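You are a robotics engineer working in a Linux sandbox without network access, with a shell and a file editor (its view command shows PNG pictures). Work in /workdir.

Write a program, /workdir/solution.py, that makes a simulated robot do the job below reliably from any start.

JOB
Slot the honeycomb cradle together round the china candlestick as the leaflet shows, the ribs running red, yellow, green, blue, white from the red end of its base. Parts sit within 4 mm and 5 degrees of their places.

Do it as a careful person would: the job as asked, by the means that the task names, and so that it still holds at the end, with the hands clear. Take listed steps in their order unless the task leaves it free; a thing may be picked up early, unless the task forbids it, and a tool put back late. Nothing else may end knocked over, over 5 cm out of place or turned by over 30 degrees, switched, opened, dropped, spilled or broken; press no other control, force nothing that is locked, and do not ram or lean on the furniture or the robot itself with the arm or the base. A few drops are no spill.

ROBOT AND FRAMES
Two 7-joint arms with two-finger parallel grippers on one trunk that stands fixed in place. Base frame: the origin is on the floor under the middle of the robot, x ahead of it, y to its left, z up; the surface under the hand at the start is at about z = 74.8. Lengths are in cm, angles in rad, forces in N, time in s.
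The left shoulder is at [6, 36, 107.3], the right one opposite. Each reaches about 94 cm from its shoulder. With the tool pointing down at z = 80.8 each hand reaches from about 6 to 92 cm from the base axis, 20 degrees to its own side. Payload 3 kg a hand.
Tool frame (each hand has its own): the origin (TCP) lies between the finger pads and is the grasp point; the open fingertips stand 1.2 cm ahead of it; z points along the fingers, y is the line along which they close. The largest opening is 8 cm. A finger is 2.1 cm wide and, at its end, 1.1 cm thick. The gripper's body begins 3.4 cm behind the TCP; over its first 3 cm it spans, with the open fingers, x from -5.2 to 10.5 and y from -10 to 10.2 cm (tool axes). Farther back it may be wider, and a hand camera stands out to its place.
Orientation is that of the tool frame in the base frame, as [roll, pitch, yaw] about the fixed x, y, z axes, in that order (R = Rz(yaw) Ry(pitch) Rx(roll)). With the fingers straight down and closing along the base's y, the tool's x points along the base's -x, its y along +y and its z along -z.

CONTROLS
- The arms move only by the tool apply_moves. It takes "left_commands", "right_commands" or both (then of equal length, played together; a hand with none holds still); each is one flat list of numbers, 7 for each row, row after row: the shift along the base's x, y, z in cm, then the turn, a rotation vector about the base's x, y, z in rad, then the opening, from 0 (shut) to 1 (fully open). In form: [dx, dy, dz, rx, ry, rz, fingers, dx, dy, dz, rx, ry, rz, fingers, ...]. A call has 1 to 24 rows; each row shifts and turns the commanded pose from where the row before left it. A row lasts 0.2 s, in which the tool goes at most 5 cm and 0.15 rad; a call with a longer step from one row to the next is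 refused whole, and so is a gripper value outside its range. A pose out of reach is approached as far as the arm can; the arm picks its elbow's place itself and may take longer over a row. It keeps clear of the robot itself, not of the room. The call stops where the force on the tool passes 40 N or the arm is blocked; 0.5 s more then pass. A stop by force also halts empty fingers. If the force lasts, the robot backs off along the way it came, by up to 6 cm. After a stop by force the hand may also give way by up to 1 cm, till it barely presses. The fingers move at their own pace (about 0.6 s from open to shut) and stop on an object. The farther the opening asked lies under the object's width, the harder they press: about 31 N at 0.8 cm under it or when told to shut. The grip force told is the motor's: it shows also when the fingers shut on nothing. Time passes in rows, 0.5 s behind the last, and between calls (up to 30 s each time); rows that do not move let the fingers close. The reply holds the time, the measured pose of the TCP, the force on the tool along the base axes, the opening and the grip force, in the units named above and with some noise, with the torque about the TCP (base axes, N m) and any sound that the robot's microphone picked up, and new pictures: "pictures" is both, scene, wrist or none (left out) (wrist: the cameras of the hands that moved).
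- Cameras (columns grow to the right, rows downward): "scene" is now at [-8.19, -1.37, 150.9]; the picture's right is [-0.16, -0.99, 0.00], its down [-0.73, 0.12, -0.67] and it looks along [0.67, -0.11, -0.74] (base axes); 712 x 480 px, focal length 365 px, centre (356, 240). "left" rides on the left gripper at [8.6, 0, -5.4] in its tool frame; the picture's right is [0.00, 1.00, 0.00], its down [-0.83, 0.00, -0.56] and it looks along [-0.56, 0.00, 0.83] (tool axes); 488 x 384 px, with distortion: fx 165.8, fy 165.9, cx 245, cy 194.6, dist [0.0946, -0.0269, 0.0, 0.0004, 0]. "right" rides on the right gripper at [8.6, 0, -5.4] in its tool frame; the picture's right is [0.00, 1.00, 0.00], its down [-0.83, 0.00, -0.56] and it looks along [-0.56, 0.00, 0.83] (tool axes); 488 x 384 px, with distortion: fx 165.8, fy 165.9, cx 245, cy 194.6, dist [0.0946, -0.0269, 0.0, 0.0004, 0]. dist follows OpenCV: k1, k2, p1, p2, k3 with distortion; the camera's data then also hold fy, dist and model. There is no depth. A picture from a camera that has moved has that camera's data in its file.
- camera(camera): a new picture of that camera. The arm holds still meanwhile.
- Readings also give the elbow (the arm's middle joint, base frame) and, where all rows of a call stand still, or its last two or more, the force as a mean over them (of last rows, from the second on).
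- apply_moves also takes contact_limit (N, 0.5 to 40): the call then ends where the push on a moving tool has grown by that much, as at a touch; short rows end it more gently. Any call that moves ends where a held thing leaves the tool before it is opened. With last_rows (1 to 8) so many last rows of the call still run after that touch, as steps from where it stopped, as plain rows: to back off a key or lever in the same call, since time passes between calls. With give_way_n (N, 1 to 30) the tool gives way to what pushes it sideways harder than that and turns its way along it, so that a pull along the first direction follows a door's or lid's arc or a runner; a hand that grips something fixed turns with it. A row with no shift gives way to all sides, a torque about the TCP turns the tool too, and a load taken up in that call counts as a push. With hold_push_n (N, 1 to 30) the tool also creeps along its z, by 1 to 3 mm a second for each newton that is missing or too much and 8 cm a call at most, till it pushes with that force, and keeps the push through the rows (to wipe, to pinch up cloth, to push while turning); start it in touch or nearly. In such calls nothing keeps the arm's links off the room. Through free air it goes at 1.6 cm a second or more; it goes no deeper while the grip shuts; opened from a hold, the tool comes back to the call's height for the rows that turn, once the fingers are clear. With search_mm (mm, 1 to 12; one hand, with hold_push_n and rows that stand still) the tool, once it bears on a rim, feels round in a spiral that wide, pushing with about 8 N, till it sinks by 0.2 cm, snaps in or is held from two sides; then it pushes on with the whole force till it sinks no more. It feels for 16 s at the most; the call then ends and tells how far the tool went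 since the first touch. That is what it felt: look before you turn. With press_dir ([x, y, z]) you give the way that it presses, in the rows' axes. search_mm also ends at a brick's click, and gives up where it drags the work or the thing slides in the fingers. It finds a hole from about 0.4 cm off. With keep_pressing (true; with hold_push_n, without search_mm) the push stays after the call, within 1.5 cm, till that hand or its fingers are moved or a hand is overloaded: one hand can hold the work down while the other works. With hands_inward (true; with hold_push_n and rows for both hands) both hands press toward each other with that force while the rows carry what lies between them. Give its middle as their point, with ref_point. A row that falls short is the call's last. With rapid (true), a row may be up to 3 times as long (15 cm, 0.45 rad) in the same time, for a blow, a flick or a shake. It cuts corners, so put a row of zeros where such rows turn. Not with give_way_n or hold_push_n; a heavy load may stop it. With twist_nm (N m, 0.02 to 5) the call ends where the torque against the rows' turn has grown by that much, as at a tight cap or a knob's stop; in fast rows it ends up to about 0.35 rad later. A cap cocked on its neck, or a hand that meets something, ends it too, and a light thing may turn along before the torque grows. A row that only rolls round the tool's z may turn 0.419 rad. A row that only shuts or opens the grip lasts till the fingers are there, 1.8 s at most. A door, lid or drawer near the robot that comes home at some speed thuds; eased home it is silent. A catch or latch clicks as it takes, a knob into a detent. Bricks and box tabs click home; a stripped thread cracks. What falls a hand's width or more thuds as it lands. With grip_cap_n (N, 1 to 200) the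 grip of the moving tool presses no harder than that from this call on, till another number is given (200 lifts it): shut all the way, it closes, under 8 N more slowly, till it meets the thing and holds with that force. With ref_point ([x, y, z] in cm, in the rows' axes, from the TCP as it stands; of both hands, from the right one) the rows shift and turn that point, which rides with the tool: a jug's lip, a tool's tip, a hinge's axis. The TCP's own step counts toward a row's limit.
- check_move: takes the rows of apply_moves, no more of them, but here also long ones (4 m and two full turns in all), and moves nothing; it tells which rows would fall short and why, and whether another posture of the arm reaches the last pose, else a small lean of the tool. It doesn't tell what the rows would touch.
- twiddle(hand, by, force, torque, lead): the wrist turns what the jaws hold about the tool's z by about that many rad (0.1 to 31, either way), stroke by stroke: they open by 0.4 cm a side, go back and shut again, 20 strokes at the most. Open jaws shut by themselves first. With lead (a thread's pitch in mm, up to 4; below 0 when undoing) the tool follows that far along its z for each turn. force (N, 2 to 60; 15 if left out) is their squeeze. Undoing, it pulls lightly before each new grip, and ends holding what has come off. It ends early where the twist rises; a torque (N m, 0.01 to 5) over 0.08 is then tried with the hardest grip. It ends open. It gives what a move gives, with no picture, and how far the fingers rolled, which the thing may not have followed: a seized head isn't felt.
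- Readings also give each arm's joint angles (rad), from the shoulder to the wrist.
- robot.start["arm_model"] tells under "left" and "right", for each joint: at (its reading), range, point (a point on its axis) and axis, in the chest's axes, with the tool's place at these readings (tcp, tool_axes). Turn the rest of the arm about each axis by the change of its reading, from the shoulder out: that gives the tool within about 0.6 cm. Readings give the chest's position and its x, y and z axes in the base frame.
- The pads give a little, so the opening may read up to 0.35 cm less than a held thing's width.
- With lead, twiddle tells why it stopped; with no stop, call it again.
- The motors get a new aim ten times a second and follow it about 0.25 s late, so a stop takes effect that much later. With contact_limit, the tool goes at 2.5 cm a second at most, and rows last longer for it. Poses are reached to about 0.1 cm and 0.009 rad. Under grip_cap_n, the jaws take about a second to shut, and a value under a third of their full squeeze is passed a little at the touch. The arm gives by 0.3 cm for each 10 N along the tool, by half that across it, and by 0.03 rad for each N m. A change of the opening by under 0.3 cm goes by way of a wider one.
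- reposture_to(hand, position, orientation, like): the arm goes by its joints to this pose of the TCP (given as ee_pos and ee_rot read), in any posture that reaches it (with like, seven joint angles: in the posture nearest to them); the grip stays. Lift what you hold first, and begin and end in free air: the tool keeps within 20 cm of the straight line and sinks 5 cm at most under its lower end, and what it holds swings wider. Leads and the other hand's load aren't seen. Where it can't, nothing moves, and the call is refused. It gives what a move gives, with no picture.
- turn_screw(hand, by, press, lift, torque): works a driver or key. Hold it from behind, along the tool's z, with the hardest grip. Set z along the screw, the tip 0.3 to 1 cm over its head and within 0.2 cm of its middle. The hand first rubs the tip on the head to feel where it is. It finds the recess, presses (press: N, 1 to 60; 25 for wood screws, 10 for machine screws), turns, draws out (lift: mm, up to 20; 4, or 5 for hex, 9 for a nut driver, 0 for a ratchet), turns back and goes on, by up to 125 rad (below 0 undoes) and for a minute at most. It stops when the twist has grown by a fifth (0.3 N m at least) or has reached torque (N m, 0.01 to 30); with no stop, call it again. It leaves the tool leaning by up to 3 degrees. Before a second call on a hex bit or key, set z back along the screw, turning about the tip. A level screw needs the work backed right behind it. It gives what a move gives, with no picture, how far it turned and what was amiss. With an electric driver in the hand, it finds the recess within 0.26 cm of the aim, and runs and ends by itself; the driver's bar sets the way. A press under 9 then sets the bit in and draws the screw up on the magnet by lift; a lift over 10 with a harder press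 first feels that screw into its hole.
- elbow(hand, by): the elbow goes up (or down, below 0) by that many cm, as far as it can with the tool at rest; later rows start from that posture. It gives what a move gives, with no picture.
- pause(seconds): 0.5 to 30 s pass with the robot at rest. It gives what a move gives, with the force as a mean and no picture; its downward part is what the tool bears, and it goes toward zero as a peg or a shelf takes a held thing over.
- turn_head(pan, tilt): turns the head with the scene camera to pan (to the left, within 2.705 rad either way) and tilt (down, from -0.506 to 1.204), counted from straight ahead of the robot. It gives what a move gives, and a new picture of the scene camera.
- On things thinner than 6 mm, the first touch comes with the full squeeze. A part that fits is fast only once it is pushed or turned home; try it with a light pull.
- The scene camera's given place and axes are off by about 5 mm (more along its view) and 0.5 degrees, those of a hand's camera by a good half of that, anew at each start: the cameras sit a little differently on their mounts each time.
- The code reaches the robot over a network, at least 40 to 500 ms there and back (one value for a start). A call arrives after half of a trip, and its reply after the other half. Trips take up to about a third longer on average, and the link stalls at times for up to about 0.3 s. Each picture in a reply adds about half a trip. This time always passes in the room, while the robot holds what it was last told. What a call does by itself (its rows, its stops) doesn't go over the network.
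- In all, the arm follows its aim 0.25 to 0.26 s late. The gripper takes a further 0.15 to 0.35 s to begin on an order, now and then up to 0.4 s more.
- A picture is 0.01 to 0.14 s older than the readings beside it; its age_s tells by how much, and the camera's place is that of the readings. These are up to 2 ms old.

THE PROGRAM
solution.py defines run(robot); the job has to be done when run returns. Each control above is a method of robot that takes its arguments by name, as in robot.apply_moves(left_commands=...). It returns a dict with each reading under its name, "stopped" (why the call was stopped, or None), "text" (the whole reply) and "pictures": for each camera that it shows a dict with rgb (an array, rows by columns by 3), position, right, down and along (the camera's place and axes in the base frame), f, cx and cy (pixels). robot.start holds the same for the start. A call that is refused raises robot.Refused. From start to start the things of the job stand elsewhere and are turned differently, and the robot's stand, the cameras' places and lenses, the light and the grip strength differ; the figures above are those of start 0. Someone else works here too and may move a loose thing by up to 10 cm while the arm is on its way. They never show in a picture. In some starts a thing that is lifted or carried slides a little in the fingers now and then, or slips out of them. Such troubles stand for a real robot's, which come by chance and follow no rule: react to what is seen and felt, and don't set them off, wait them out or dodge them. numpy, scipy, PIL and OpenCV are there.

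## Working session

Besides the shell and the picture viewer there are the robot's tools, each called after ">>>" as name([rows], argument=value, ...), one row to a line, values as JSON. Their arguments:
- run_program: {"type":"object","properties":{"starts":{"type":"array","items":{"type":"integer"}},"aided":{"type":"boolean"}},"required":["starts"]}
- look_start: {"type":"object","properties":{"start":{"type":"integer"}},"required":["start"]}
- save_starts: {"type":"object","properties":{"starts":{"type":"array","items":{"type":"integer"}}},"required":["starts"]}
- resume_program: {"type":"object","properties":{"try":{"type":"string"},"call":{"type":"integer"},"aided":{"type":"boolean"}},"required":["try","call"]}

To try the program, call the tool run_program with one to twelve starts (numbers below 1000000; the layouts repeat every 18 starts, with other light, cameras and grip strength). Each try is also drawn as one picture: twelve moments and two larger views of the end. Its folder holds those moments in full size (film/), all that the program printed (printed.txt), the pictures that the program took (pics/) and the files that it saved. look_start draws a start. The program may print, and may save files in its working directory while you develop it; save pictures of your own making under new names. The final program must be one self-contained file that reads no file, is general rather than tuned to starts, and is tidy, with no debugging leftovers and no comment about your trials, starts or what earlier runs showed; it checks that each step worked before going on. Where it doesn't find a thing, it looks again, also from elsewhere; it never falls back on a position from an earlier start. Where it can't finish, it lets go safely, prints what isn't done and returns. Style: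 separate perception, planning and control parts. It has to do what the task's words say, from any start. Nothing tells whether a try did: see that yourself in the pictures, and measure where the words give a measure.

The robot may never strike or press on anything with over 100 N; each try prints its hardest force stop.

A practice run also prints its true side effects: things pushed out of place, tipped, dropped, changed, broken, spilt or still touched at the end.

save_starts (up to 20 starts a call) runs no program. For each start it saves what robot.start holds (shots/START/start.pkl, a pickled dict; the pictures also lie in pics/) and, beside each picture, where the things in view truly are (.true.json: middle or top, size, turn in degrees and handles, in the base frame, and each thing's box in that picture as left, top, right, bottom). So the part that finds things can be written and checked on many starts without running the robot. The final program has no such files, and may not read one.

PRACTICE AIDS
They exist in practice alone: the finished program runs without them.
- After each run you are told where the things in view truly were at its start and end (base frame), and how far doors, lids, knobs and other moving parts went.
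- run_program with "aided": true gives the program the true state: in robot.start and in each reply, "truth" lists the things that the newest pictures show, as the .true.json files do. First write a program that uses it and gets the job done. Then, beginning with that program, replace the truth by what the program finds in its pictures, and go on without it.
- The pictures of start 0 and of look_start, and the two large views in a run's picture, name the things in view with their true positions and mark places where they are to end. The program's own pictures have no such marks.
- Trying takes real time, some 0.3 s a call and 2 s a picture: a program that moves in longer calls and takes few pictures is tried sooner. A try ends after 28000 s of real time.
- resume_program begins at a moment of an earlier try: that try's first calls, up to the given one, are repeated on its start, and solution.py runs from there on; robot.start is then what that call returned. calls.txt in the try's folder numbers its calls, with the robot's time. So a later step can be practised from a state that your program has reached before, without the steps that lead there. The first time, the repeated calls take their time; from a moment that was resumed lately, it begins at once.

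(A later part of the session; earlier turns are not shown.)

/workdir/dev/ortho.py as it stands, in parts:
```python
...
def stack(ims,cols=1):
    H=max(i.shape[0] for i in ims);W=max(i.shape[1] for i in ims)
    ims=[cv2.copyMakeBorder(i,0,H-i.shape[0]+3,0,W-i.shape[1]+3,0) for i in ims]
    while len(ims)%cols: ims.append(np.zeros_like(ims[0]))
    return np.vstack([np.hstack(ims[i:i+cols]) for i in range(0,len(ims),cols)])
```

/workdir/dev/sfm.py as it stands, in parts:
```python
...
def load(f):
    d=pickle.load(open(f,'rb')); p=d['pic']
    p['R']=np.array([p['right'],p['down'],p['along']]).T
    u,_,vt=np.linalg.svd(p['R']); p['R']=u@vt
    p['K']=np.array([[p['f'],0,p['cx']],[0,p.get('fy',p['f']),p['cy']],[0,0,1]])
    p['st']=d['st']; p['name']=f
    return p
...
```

View /workdir/v/a.png

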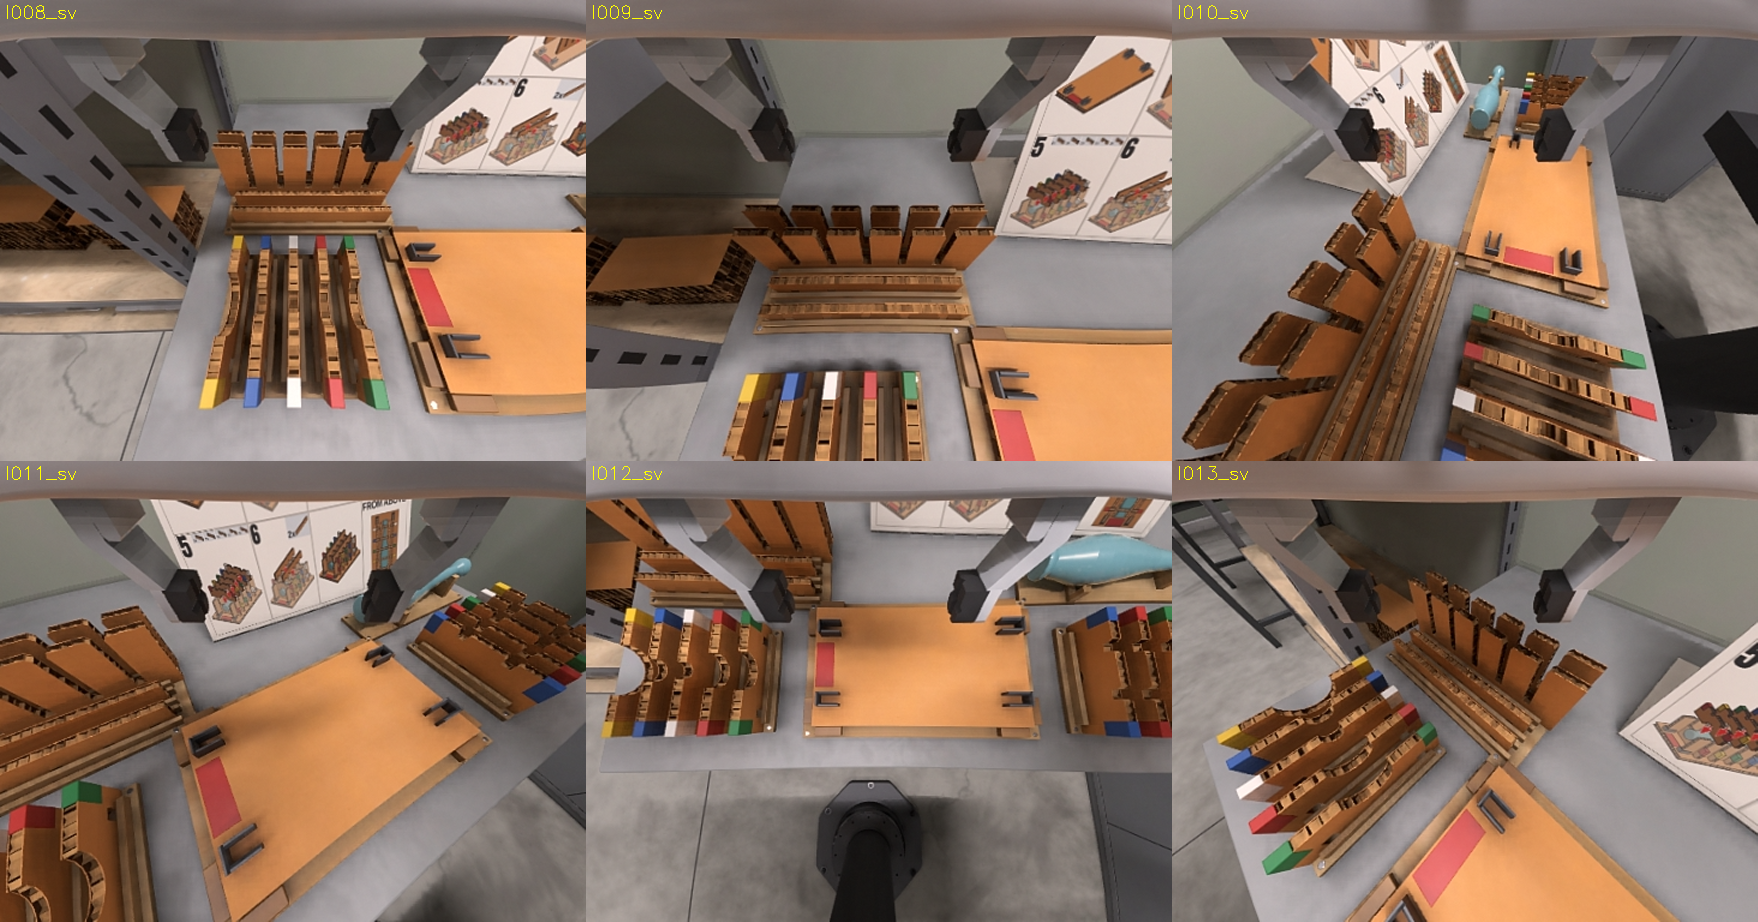

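View /workdir/v/b.png

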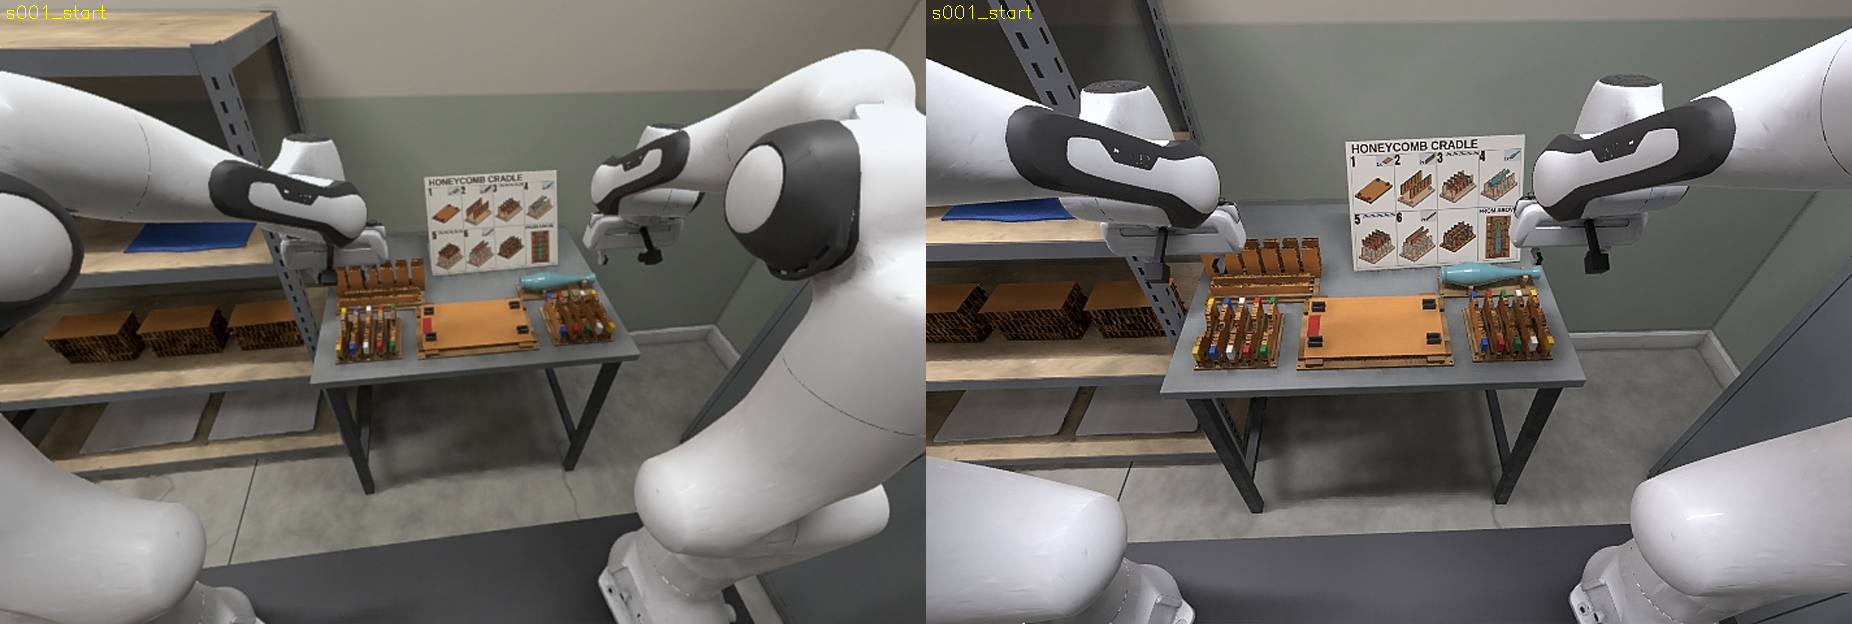

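```bash
cd /workdir; cat dev/sfm.py | head -60; cat > dev/shelf.py <<'E'
import sys; sys.path.insert(0,'dev')
import pickle,numpy as np,cv2,json
B={0:(58.3,-9.5),1:(68.3,-14.5),2:(63.3,-9.5),3:(58.3,.5),4:(68.3,-4.5),5:(58.3,-9.5),6:(63.3,.5),7:(68.3,-9.5),8:(58.3,-9.5),9:(68.3,-9.5),10:(63.3,.5),11:(43.3,.5),12:(68.3,-9.5),13:(58.3,-9.5),14:(63.3,-14.5),15:(63.3,-4.5),16:(68.3,.5),17:(58.3,.5)}
ims=[]
for k in range(18):
    s=pickle.load(open(f'shots/{k}/start.pkl','rb')); p=s['pictures']['scene']
    R=np.array([p['right'],p['down'],p['along']]).T
    def pr(X):
        c=(np.array(X)-p['position'])@R; return (int(round(p['cx']+p['f']*c[0]/c[2])),int(round(p['cy']+p['f']*c[1]/c[2])))
    im=p['rgb'][:,:,::-1].copy(); bx,by=B[k]
    x,y=bx+float(sys.argv[1]),by+float(sys.argv[2])
    cv2.line(im,pr([x,y,20]),pr([x,y,125]),(0,255,255),1)
    cv2.putText(im,str(k),(5,20),0,0.7,(0,255,0),2)
    ims.append(im[:330,:560])
cv2.imwrite('v/a.png',cv2.resize(np.vstack([np.hstack(ims[i:i+3]) for i in range(0,18,3)]),None,fx=0.9,fy=0.9,interpolation=cv2.INTER_AREA))
E
python3 dev/shelf.py 4 45
```

```text
import sys,glob,pickle,cv2,numpy as np,itertools
from scipy.spatial.transform import Rotation as Rot
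from scipy.optimize import least_squares
def load(f):
    d=pickle.load(open(f,'rb')); p=d['pic']
    p['R']=np.array([p['right'],p['down'],p['along']]).T
    u,_,vt=np.linalg.svd(p['R']); p['R']=u@vt
    p['K']=np.array([[p['f'],0,p['cx']],[0,p.get('fy',p['f']),p['cy']],[0,0,1]])
    p['st']=d['st']; p['name']=f
    return p
def norm(p,uv,dc=(0,0)):
    return cv2.undistortPointsIter(np.asarray(uv,float).reshape(-1,1,2)+dc,p['K'],p['dist'],None,None,(3,30,1e-9)).reshape(-1,2)
if __name__=='__main__':
  for h in ['right','left']:
    fs=sorted(glob.glob(f'runs/003_start0/{h[0]}[0-9]*.pkl'))
    P=[load(f) for f in fs]
    for p in P[:6]:
        Rt=Rot.from_euler('xyz',p['st'][h+'_ee_rot']).as_matrix(); t=np.array(p['st'][h+'_ee_pos'])
        print(np.round(Rt.T@(p['position']-t),3),np.round(Rot.from_matrix(Rt.T@p['R']).as_rotvec(),4),p['age_s'])
    sift=cv2.SIFT_create(contrastThreshold=0.02)
    for p in P:
        g=cv2.cvtColor(p['rgb'],cv2.COLOR_RGB2GRAY); g=cv2.resize(g,None,fx=2,fy=2,interpolation=cv2.INTER_CUBIC)
        k,d=sift.detectAndCompute(g,None); p['uv']=(np.array([x.pt for x in k])-0.25+0.5)/2-0.5; p['d']=d; p['n']=norm(p,p['uv'])
    M=[]
    bf=cv2.BFMatcher()
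    for i,j in itertools.combinations(range(len(P)),2):
        a,b=P[i],P[j]
        if np.linalg.norm(a['position']-b['position'])<2: continue
        for m,m2 in bf.knnMatch(a['d'],b['d'],k=2):
            if m.distance<0.7*m2.distance and np.linalg.norm(a['uv'][m.queryIdx]-b['uv'][m.trainIdx])>3:
                M.append((i,j,*a['n'][m.queryIdx],*b['n'][m.trainIdx]))
    M=np.array(M); I=M[:,0].astype(int);J=M[:,1].astype(int)
    Rs=np.array([p['R'] for p in P]);Ts=np.array([p['position'] for p in P])
    def res(x,keep):
        dR=Rot.from_rotvec(x[3:6]).as_matrix(); R=Rs@dR; T=Ts+Rs@x[:3]
        s=1+x[6] if len(x)>6 else 1
        ra=np.c_[M[keep,2:4]*s,np.ones(keep.sum())];rb=np.c_[M[keep,4:6]*s,np.ones(keep.sum())]
        ra=np.einsum('nij,nj->ni',R[I[keep]],ra);rb=np.einsum('nij,nj->ni',R[J[keep]],rb)
        ra/=np.linalg.norm(ra,axis=1)[:,None];rb/=np.linalg.norm(rb,axis=1)[:,None]
        t=T[J[keep]]-T[I[keep]]
        na=np.cross(t,ra);nb=np.cross(t,rb)
        return 166*np.sum(na*rb,1)/np.sqrt((na**2).sum(1)+(nb**2).sum(1))
    for nx in (6,7):
        x=np.zeros(nx);keep=np.ones(len(M),bool)
        for th in (8,3,1.5,1):
            keep=np.abs(res(x,np.ones(len(M),bool)))<th
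            s=least_squares(res,x,args=(keep,),loss='cauchy',f_scale=th/4);x=s.x
        cov=np.linalg.inv(s.jac.T@s.jac)*np.mean(res(x,keep)**2)
        print(h,len(M),keep.sum(),np.round(x,4),'sd',np.round(np.sqrt(np.diag(cov)),4),'rms',np.sqrt(np.mean(res(x,keep)**2)))
        if nx==6: np.save(f'dev/cal0_{h}.npy',x)
```

View /workdir/v/a.png

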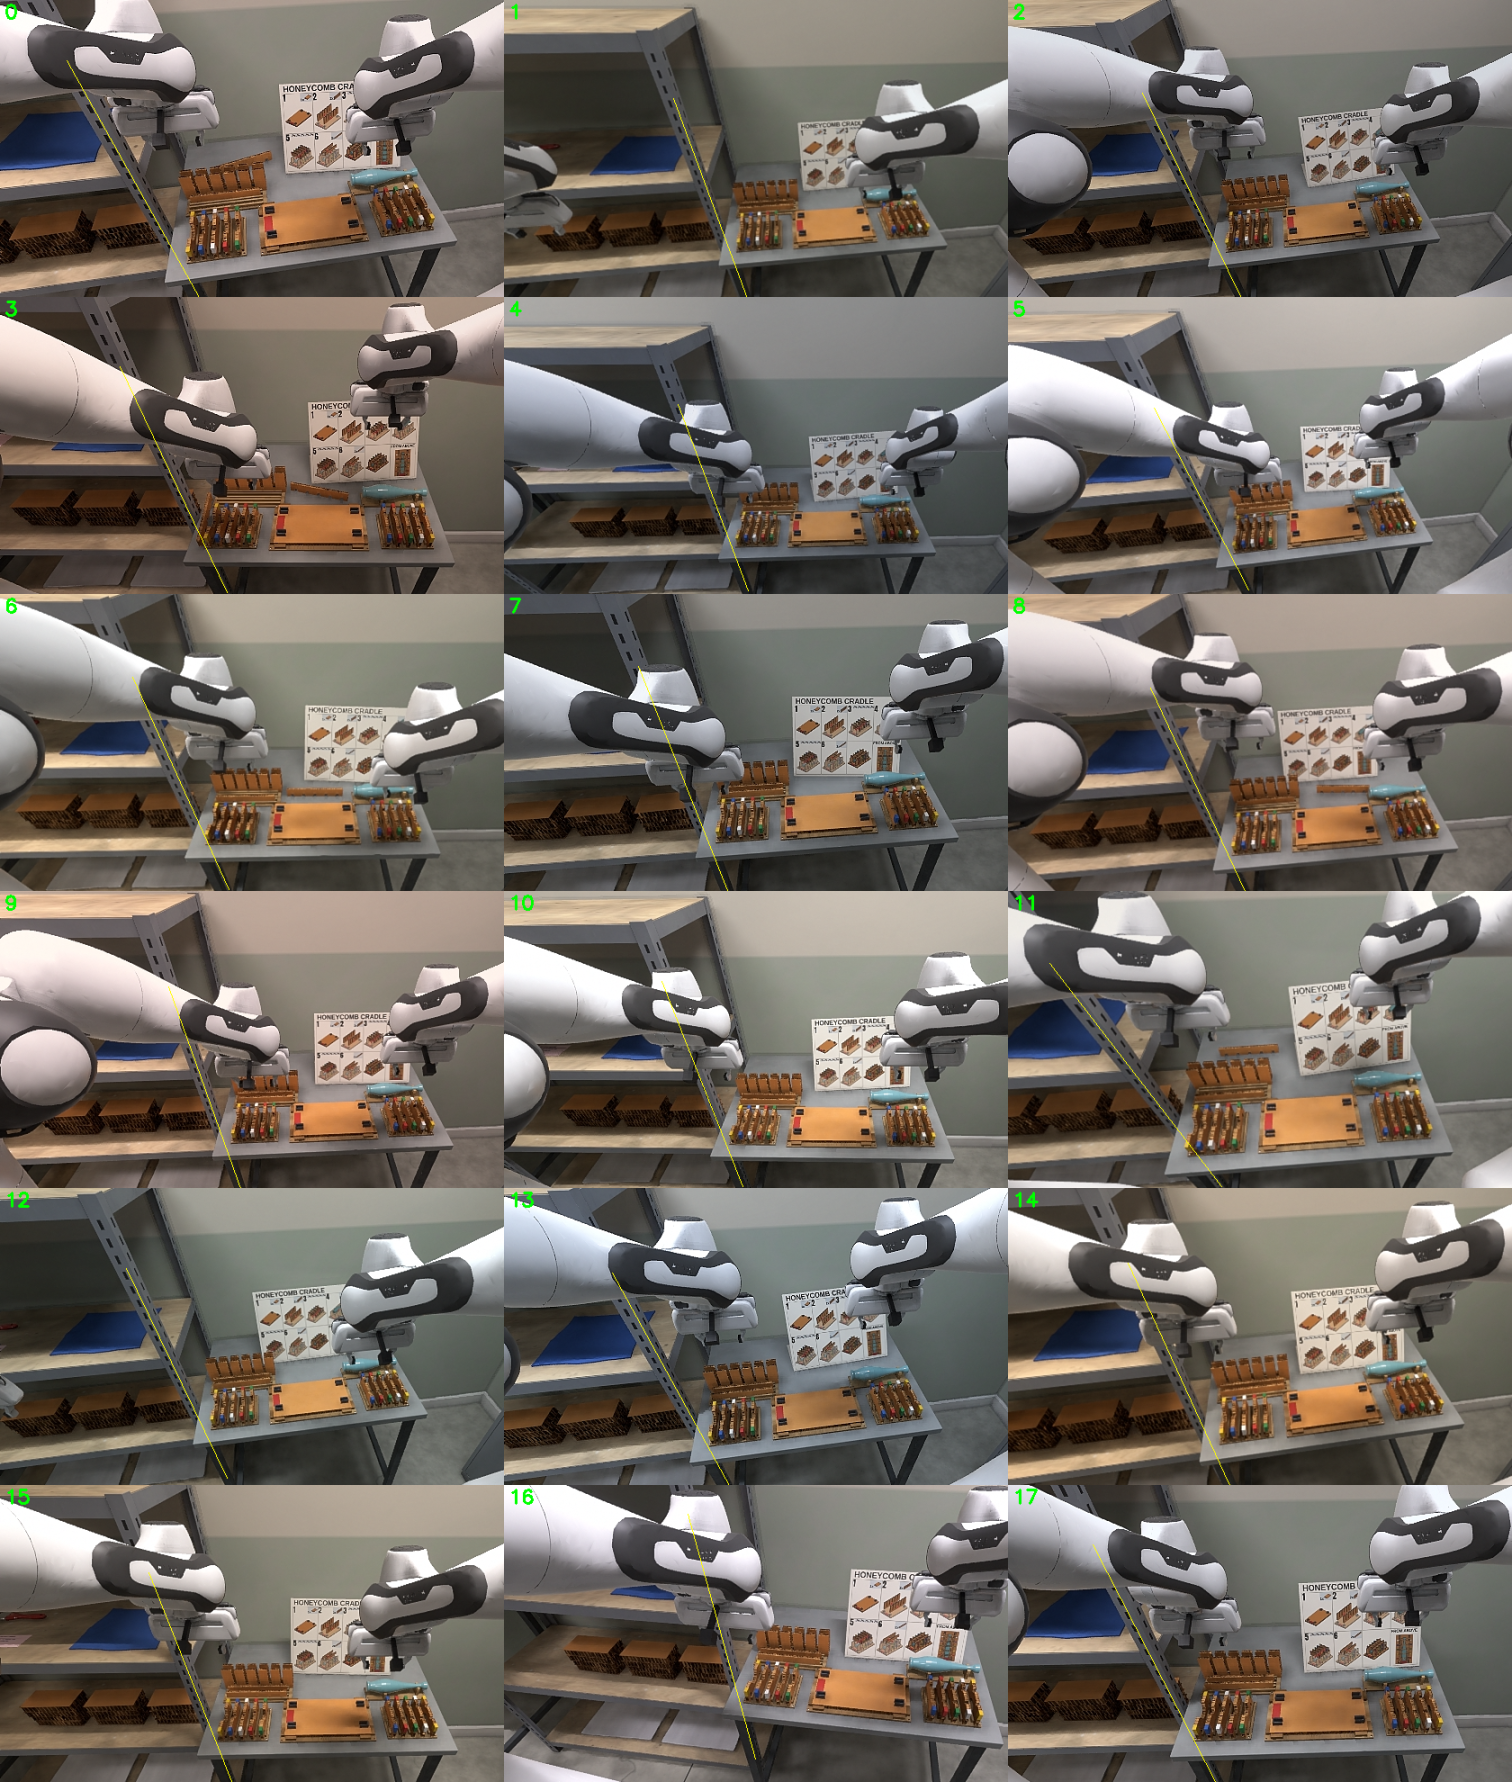

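```bash
cd /workdir; python3 - <<'E'
import pickle,json,numpy as np
d=pickle.load(open('runs/005_start13/r053_cs_after.pkl','rb'))
for t in d['truth'][:3]+[t for t in d['truth'] if 'cand' in t['name'] or 'base' in t['name']]: print(t)
print({k:v for k,v in d['pic'].items() if k!='rgb'})
print(d['st']['text'])
s=pickle.load(open('shots/1/start.pkl','rb')); print(s.keys()); 
for j in (s['arm_model']['left'] if isinstance(s['arm_model']['left'],list) else s['arm_model']['left'].items()): print(j)
E
```

```text
{'name': 'slotted side wall', 'centre': [63.2, -9.4, 80.9], 'size': [26.6, 1.0, 9.2], 'yaw': -90.0, 'tilt': 0, 'foot_top_z': [76.3, 85.5]}
{'name': 'slotted top rail', 'centre': [69.4, 22.4, 76.6], 'size': [22.4, 1.0, 3.6], 'yaw': -90.0, 'tilt': 0, 'foot_top_z': [74.8, 78.4]}
{'name': 'slotted side wall', 'centre': [53.2, -9.3, 80.9], 'size': [26.6, 1.0, 9.2], 'yaw': -90.0, 'tilt': 0, 'foot_top_z': [76.3, 85.5]}
{'name': 'china candlestick', 'centre': [74.5, -2.9, 76.8], 'size': [5.8, 5.8, 23.0], 'yaw': -135.0, 'tilt': 96, 'foot_top_z': [71.5, 82.1]}
{'name': 'cradle base', 'centre': [58.2, -9.4, 76.3], 'size': [29.0, 17.0, 3.1], 'yaw': -90.0, 'tilt': 0, 'foot_top_z': [74.8, 77.9]}
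{'position': array([ 59.53,  -8.76, 107.34]), 'right': array([-0.9998, -0.0172, -0.008 ]), 'down': array([-0.0188,  0.8334,  0.5523]), 'along': array([-0.0029,  0.5523, -0.8336]), 'f': 165.8, 'cx': 245.0, 'cy': 194.6, 'fy': 165.9, 'dist': array([ 0.0946, -0.0269,  0.    ,  0.0004,  0.    ]), 'model': 'radial', 'age_s': 0.051}
time_s: 230.1
left_ee_pos: [50.29, 20.42, 100.95]
left_ee_rot: [-3.141, -0.004, -3.141]
left_ft_force: [0.2, 0.1, -0.1]
left_ft_torque: [0.02, -0.02, 0.03]
left_grip_width: 1.81
left_gripper_force: 0.1
left_joint angles: [0.26, -0.152, 0.075, 2.414, 0.017, 0.883, 0.325]
left_elbow: [9.3, 34.57, 140.03]
right_ee_pos: [59.29, -0.18, 101.69]
right_ee_rot: [-3.133, -0.012, -1.552]
right_ft_force: [-0.6, -0.3, 0.2]
right_ft_torque: [-0.02, -0.01, 0.02]
right_grip_width: 4.58
right_gripper_force: 0.1
right_joint angles: [0.436, 0.335, 0.178, 1.766, -0.084, 1.047, -0.942]
right_elbow: [21.66, -26.75, 134.63]
right joints allow a turn about the tool's z of: [3.142, -2.793]
chest position: [-0.0, -0.01, 107.31]
chest axes: [[1.0, 0.0, 0.0], [0.0, 1.0, 0.0], [0.0, 0.0, 1.0]]
head pan, tilt: [-0.159, 0.827]
dict_keys(['stopped', 'text', 'time_s', 'left_ee_pos', 'left_ee_rot', 'left_ft_force', 'left_ft_torque', 'left_grip_width', 'left_gripper_force', 'left_joint angles', 'left_elbow', 'right_ee_pos', 'right_ee_rot', 'right_ft_force', 'right_ft_torque', 'right_grip_width', 'right_gripper_force', 'right_joint angles', 'right_elbow', 'chest position', 'chest axes', 'head pan, tilt', 'pictures', 'arm_model'])
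('at', [-0.6264, 0.07348, 0.01379, 2.19405, -0.0014, 0.87354, -0.61226])
('range', [[-2.86234, 2.86234], [-1.72788, 1.72788], [-2.86234, 2.86234], [0.10472, 3.03687], [-2.86234, 2.86234], [-0.57596, 3.12414], [-3.64774, 2.07694]])
('point', [[6.0, 36.0, 0.0], [6.0, 36.0, 0.0], [7.88, 37.36, 31.51], [14.61, 42.09, 30.91], [43.05, 62.06, 12.59], [43.05, 62.06, 12.59], [50.25, 67.11, 1.89]])
('axis', [[0.0, 0.0, -1.0], [-0.5863, 0.8101, 0.0], [-0.0595, -0.0431, -0.9973], [-0.5751, 0.8181, -0.001], [-0.6278, -0.4405, 0.6418], [-0.5744, 0.8186, 0.0], [-0.0003, -0.0002, 1.0]])
('slides', [False, False, False, False, False, False, False])
('tcp', [50.26, 67.12, -8.11])
('tool_axes', [[-1.0, 0.0005, -0.0003], [0.0005, 1.0, 0.0002], [0.0003, 0.0002, -1.0]])
```

```bash
cd /workdir; cat > dev/board.py <<'E'
import pickle,numpy as np,cv2
B={0:(58.3,-9.5),1:(68.3,-14.5),2:(63.3,-9.5),3:(58.3,.5),4:(68.3,-4.5),5:(58.3,-9.5),6:(63.3,.5),7:(68.3,-9.5),8:(58.3,-9.5),9:(68.3,-9.5),10:(63.3,.5),11:(43.3,.5),12:(68.3,-9.5),13:(58.3,-9.5),14:(63.3,-14.5),15:(63.3,-4.5),16:(68.3,.5),17:(58.3,.5)}
ims=[]
for k in range(18):
    s=pickle.load(open(f'shots/{k}/start.pkl','rb')); p=s['pictures']['scene']
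    R=np.array([p['right'],p['down'],p['along']]).T; bx,by=B[k]; S=5
    x=bx+55-np.arange(75*S)/S; y=by+50-np.arange(100*S)/S
    X=np.stack(np.broadcast_arrays(x[:,None],y[None,:],74.0),-1)
    c=(X-p['position'])@R; m=(c[...,:2]/c[...,2:]*p['f']+[p['cx'],p['cy']]).astype(np.float32)
    im=cv2.remap(p['rgb'][:,:,::-1].copy(),m[...,0],m[...,1],cv2.INTER_CUBIC)
    for a in range(-10,60,10):
        for b in range(-40,50,10): cv2.drawMarker(im,((50-b)*S,(55-a)*S),(0,255,255) if a==30 else (255,255,0),cv2.MARKER_CROSS,5,1)
    cv2.putText(im,str(k),(5,20),0,0.7,(0,255,0),2); ims.append(im)
ims+=[0*im]*2
cv2.imwrite('v/a.png',np.vstack([np.hstack(ims[i:i+4]) for i in range(0,20,4)]))
E
python3 dev/board.py
```

```text
(no output)
```

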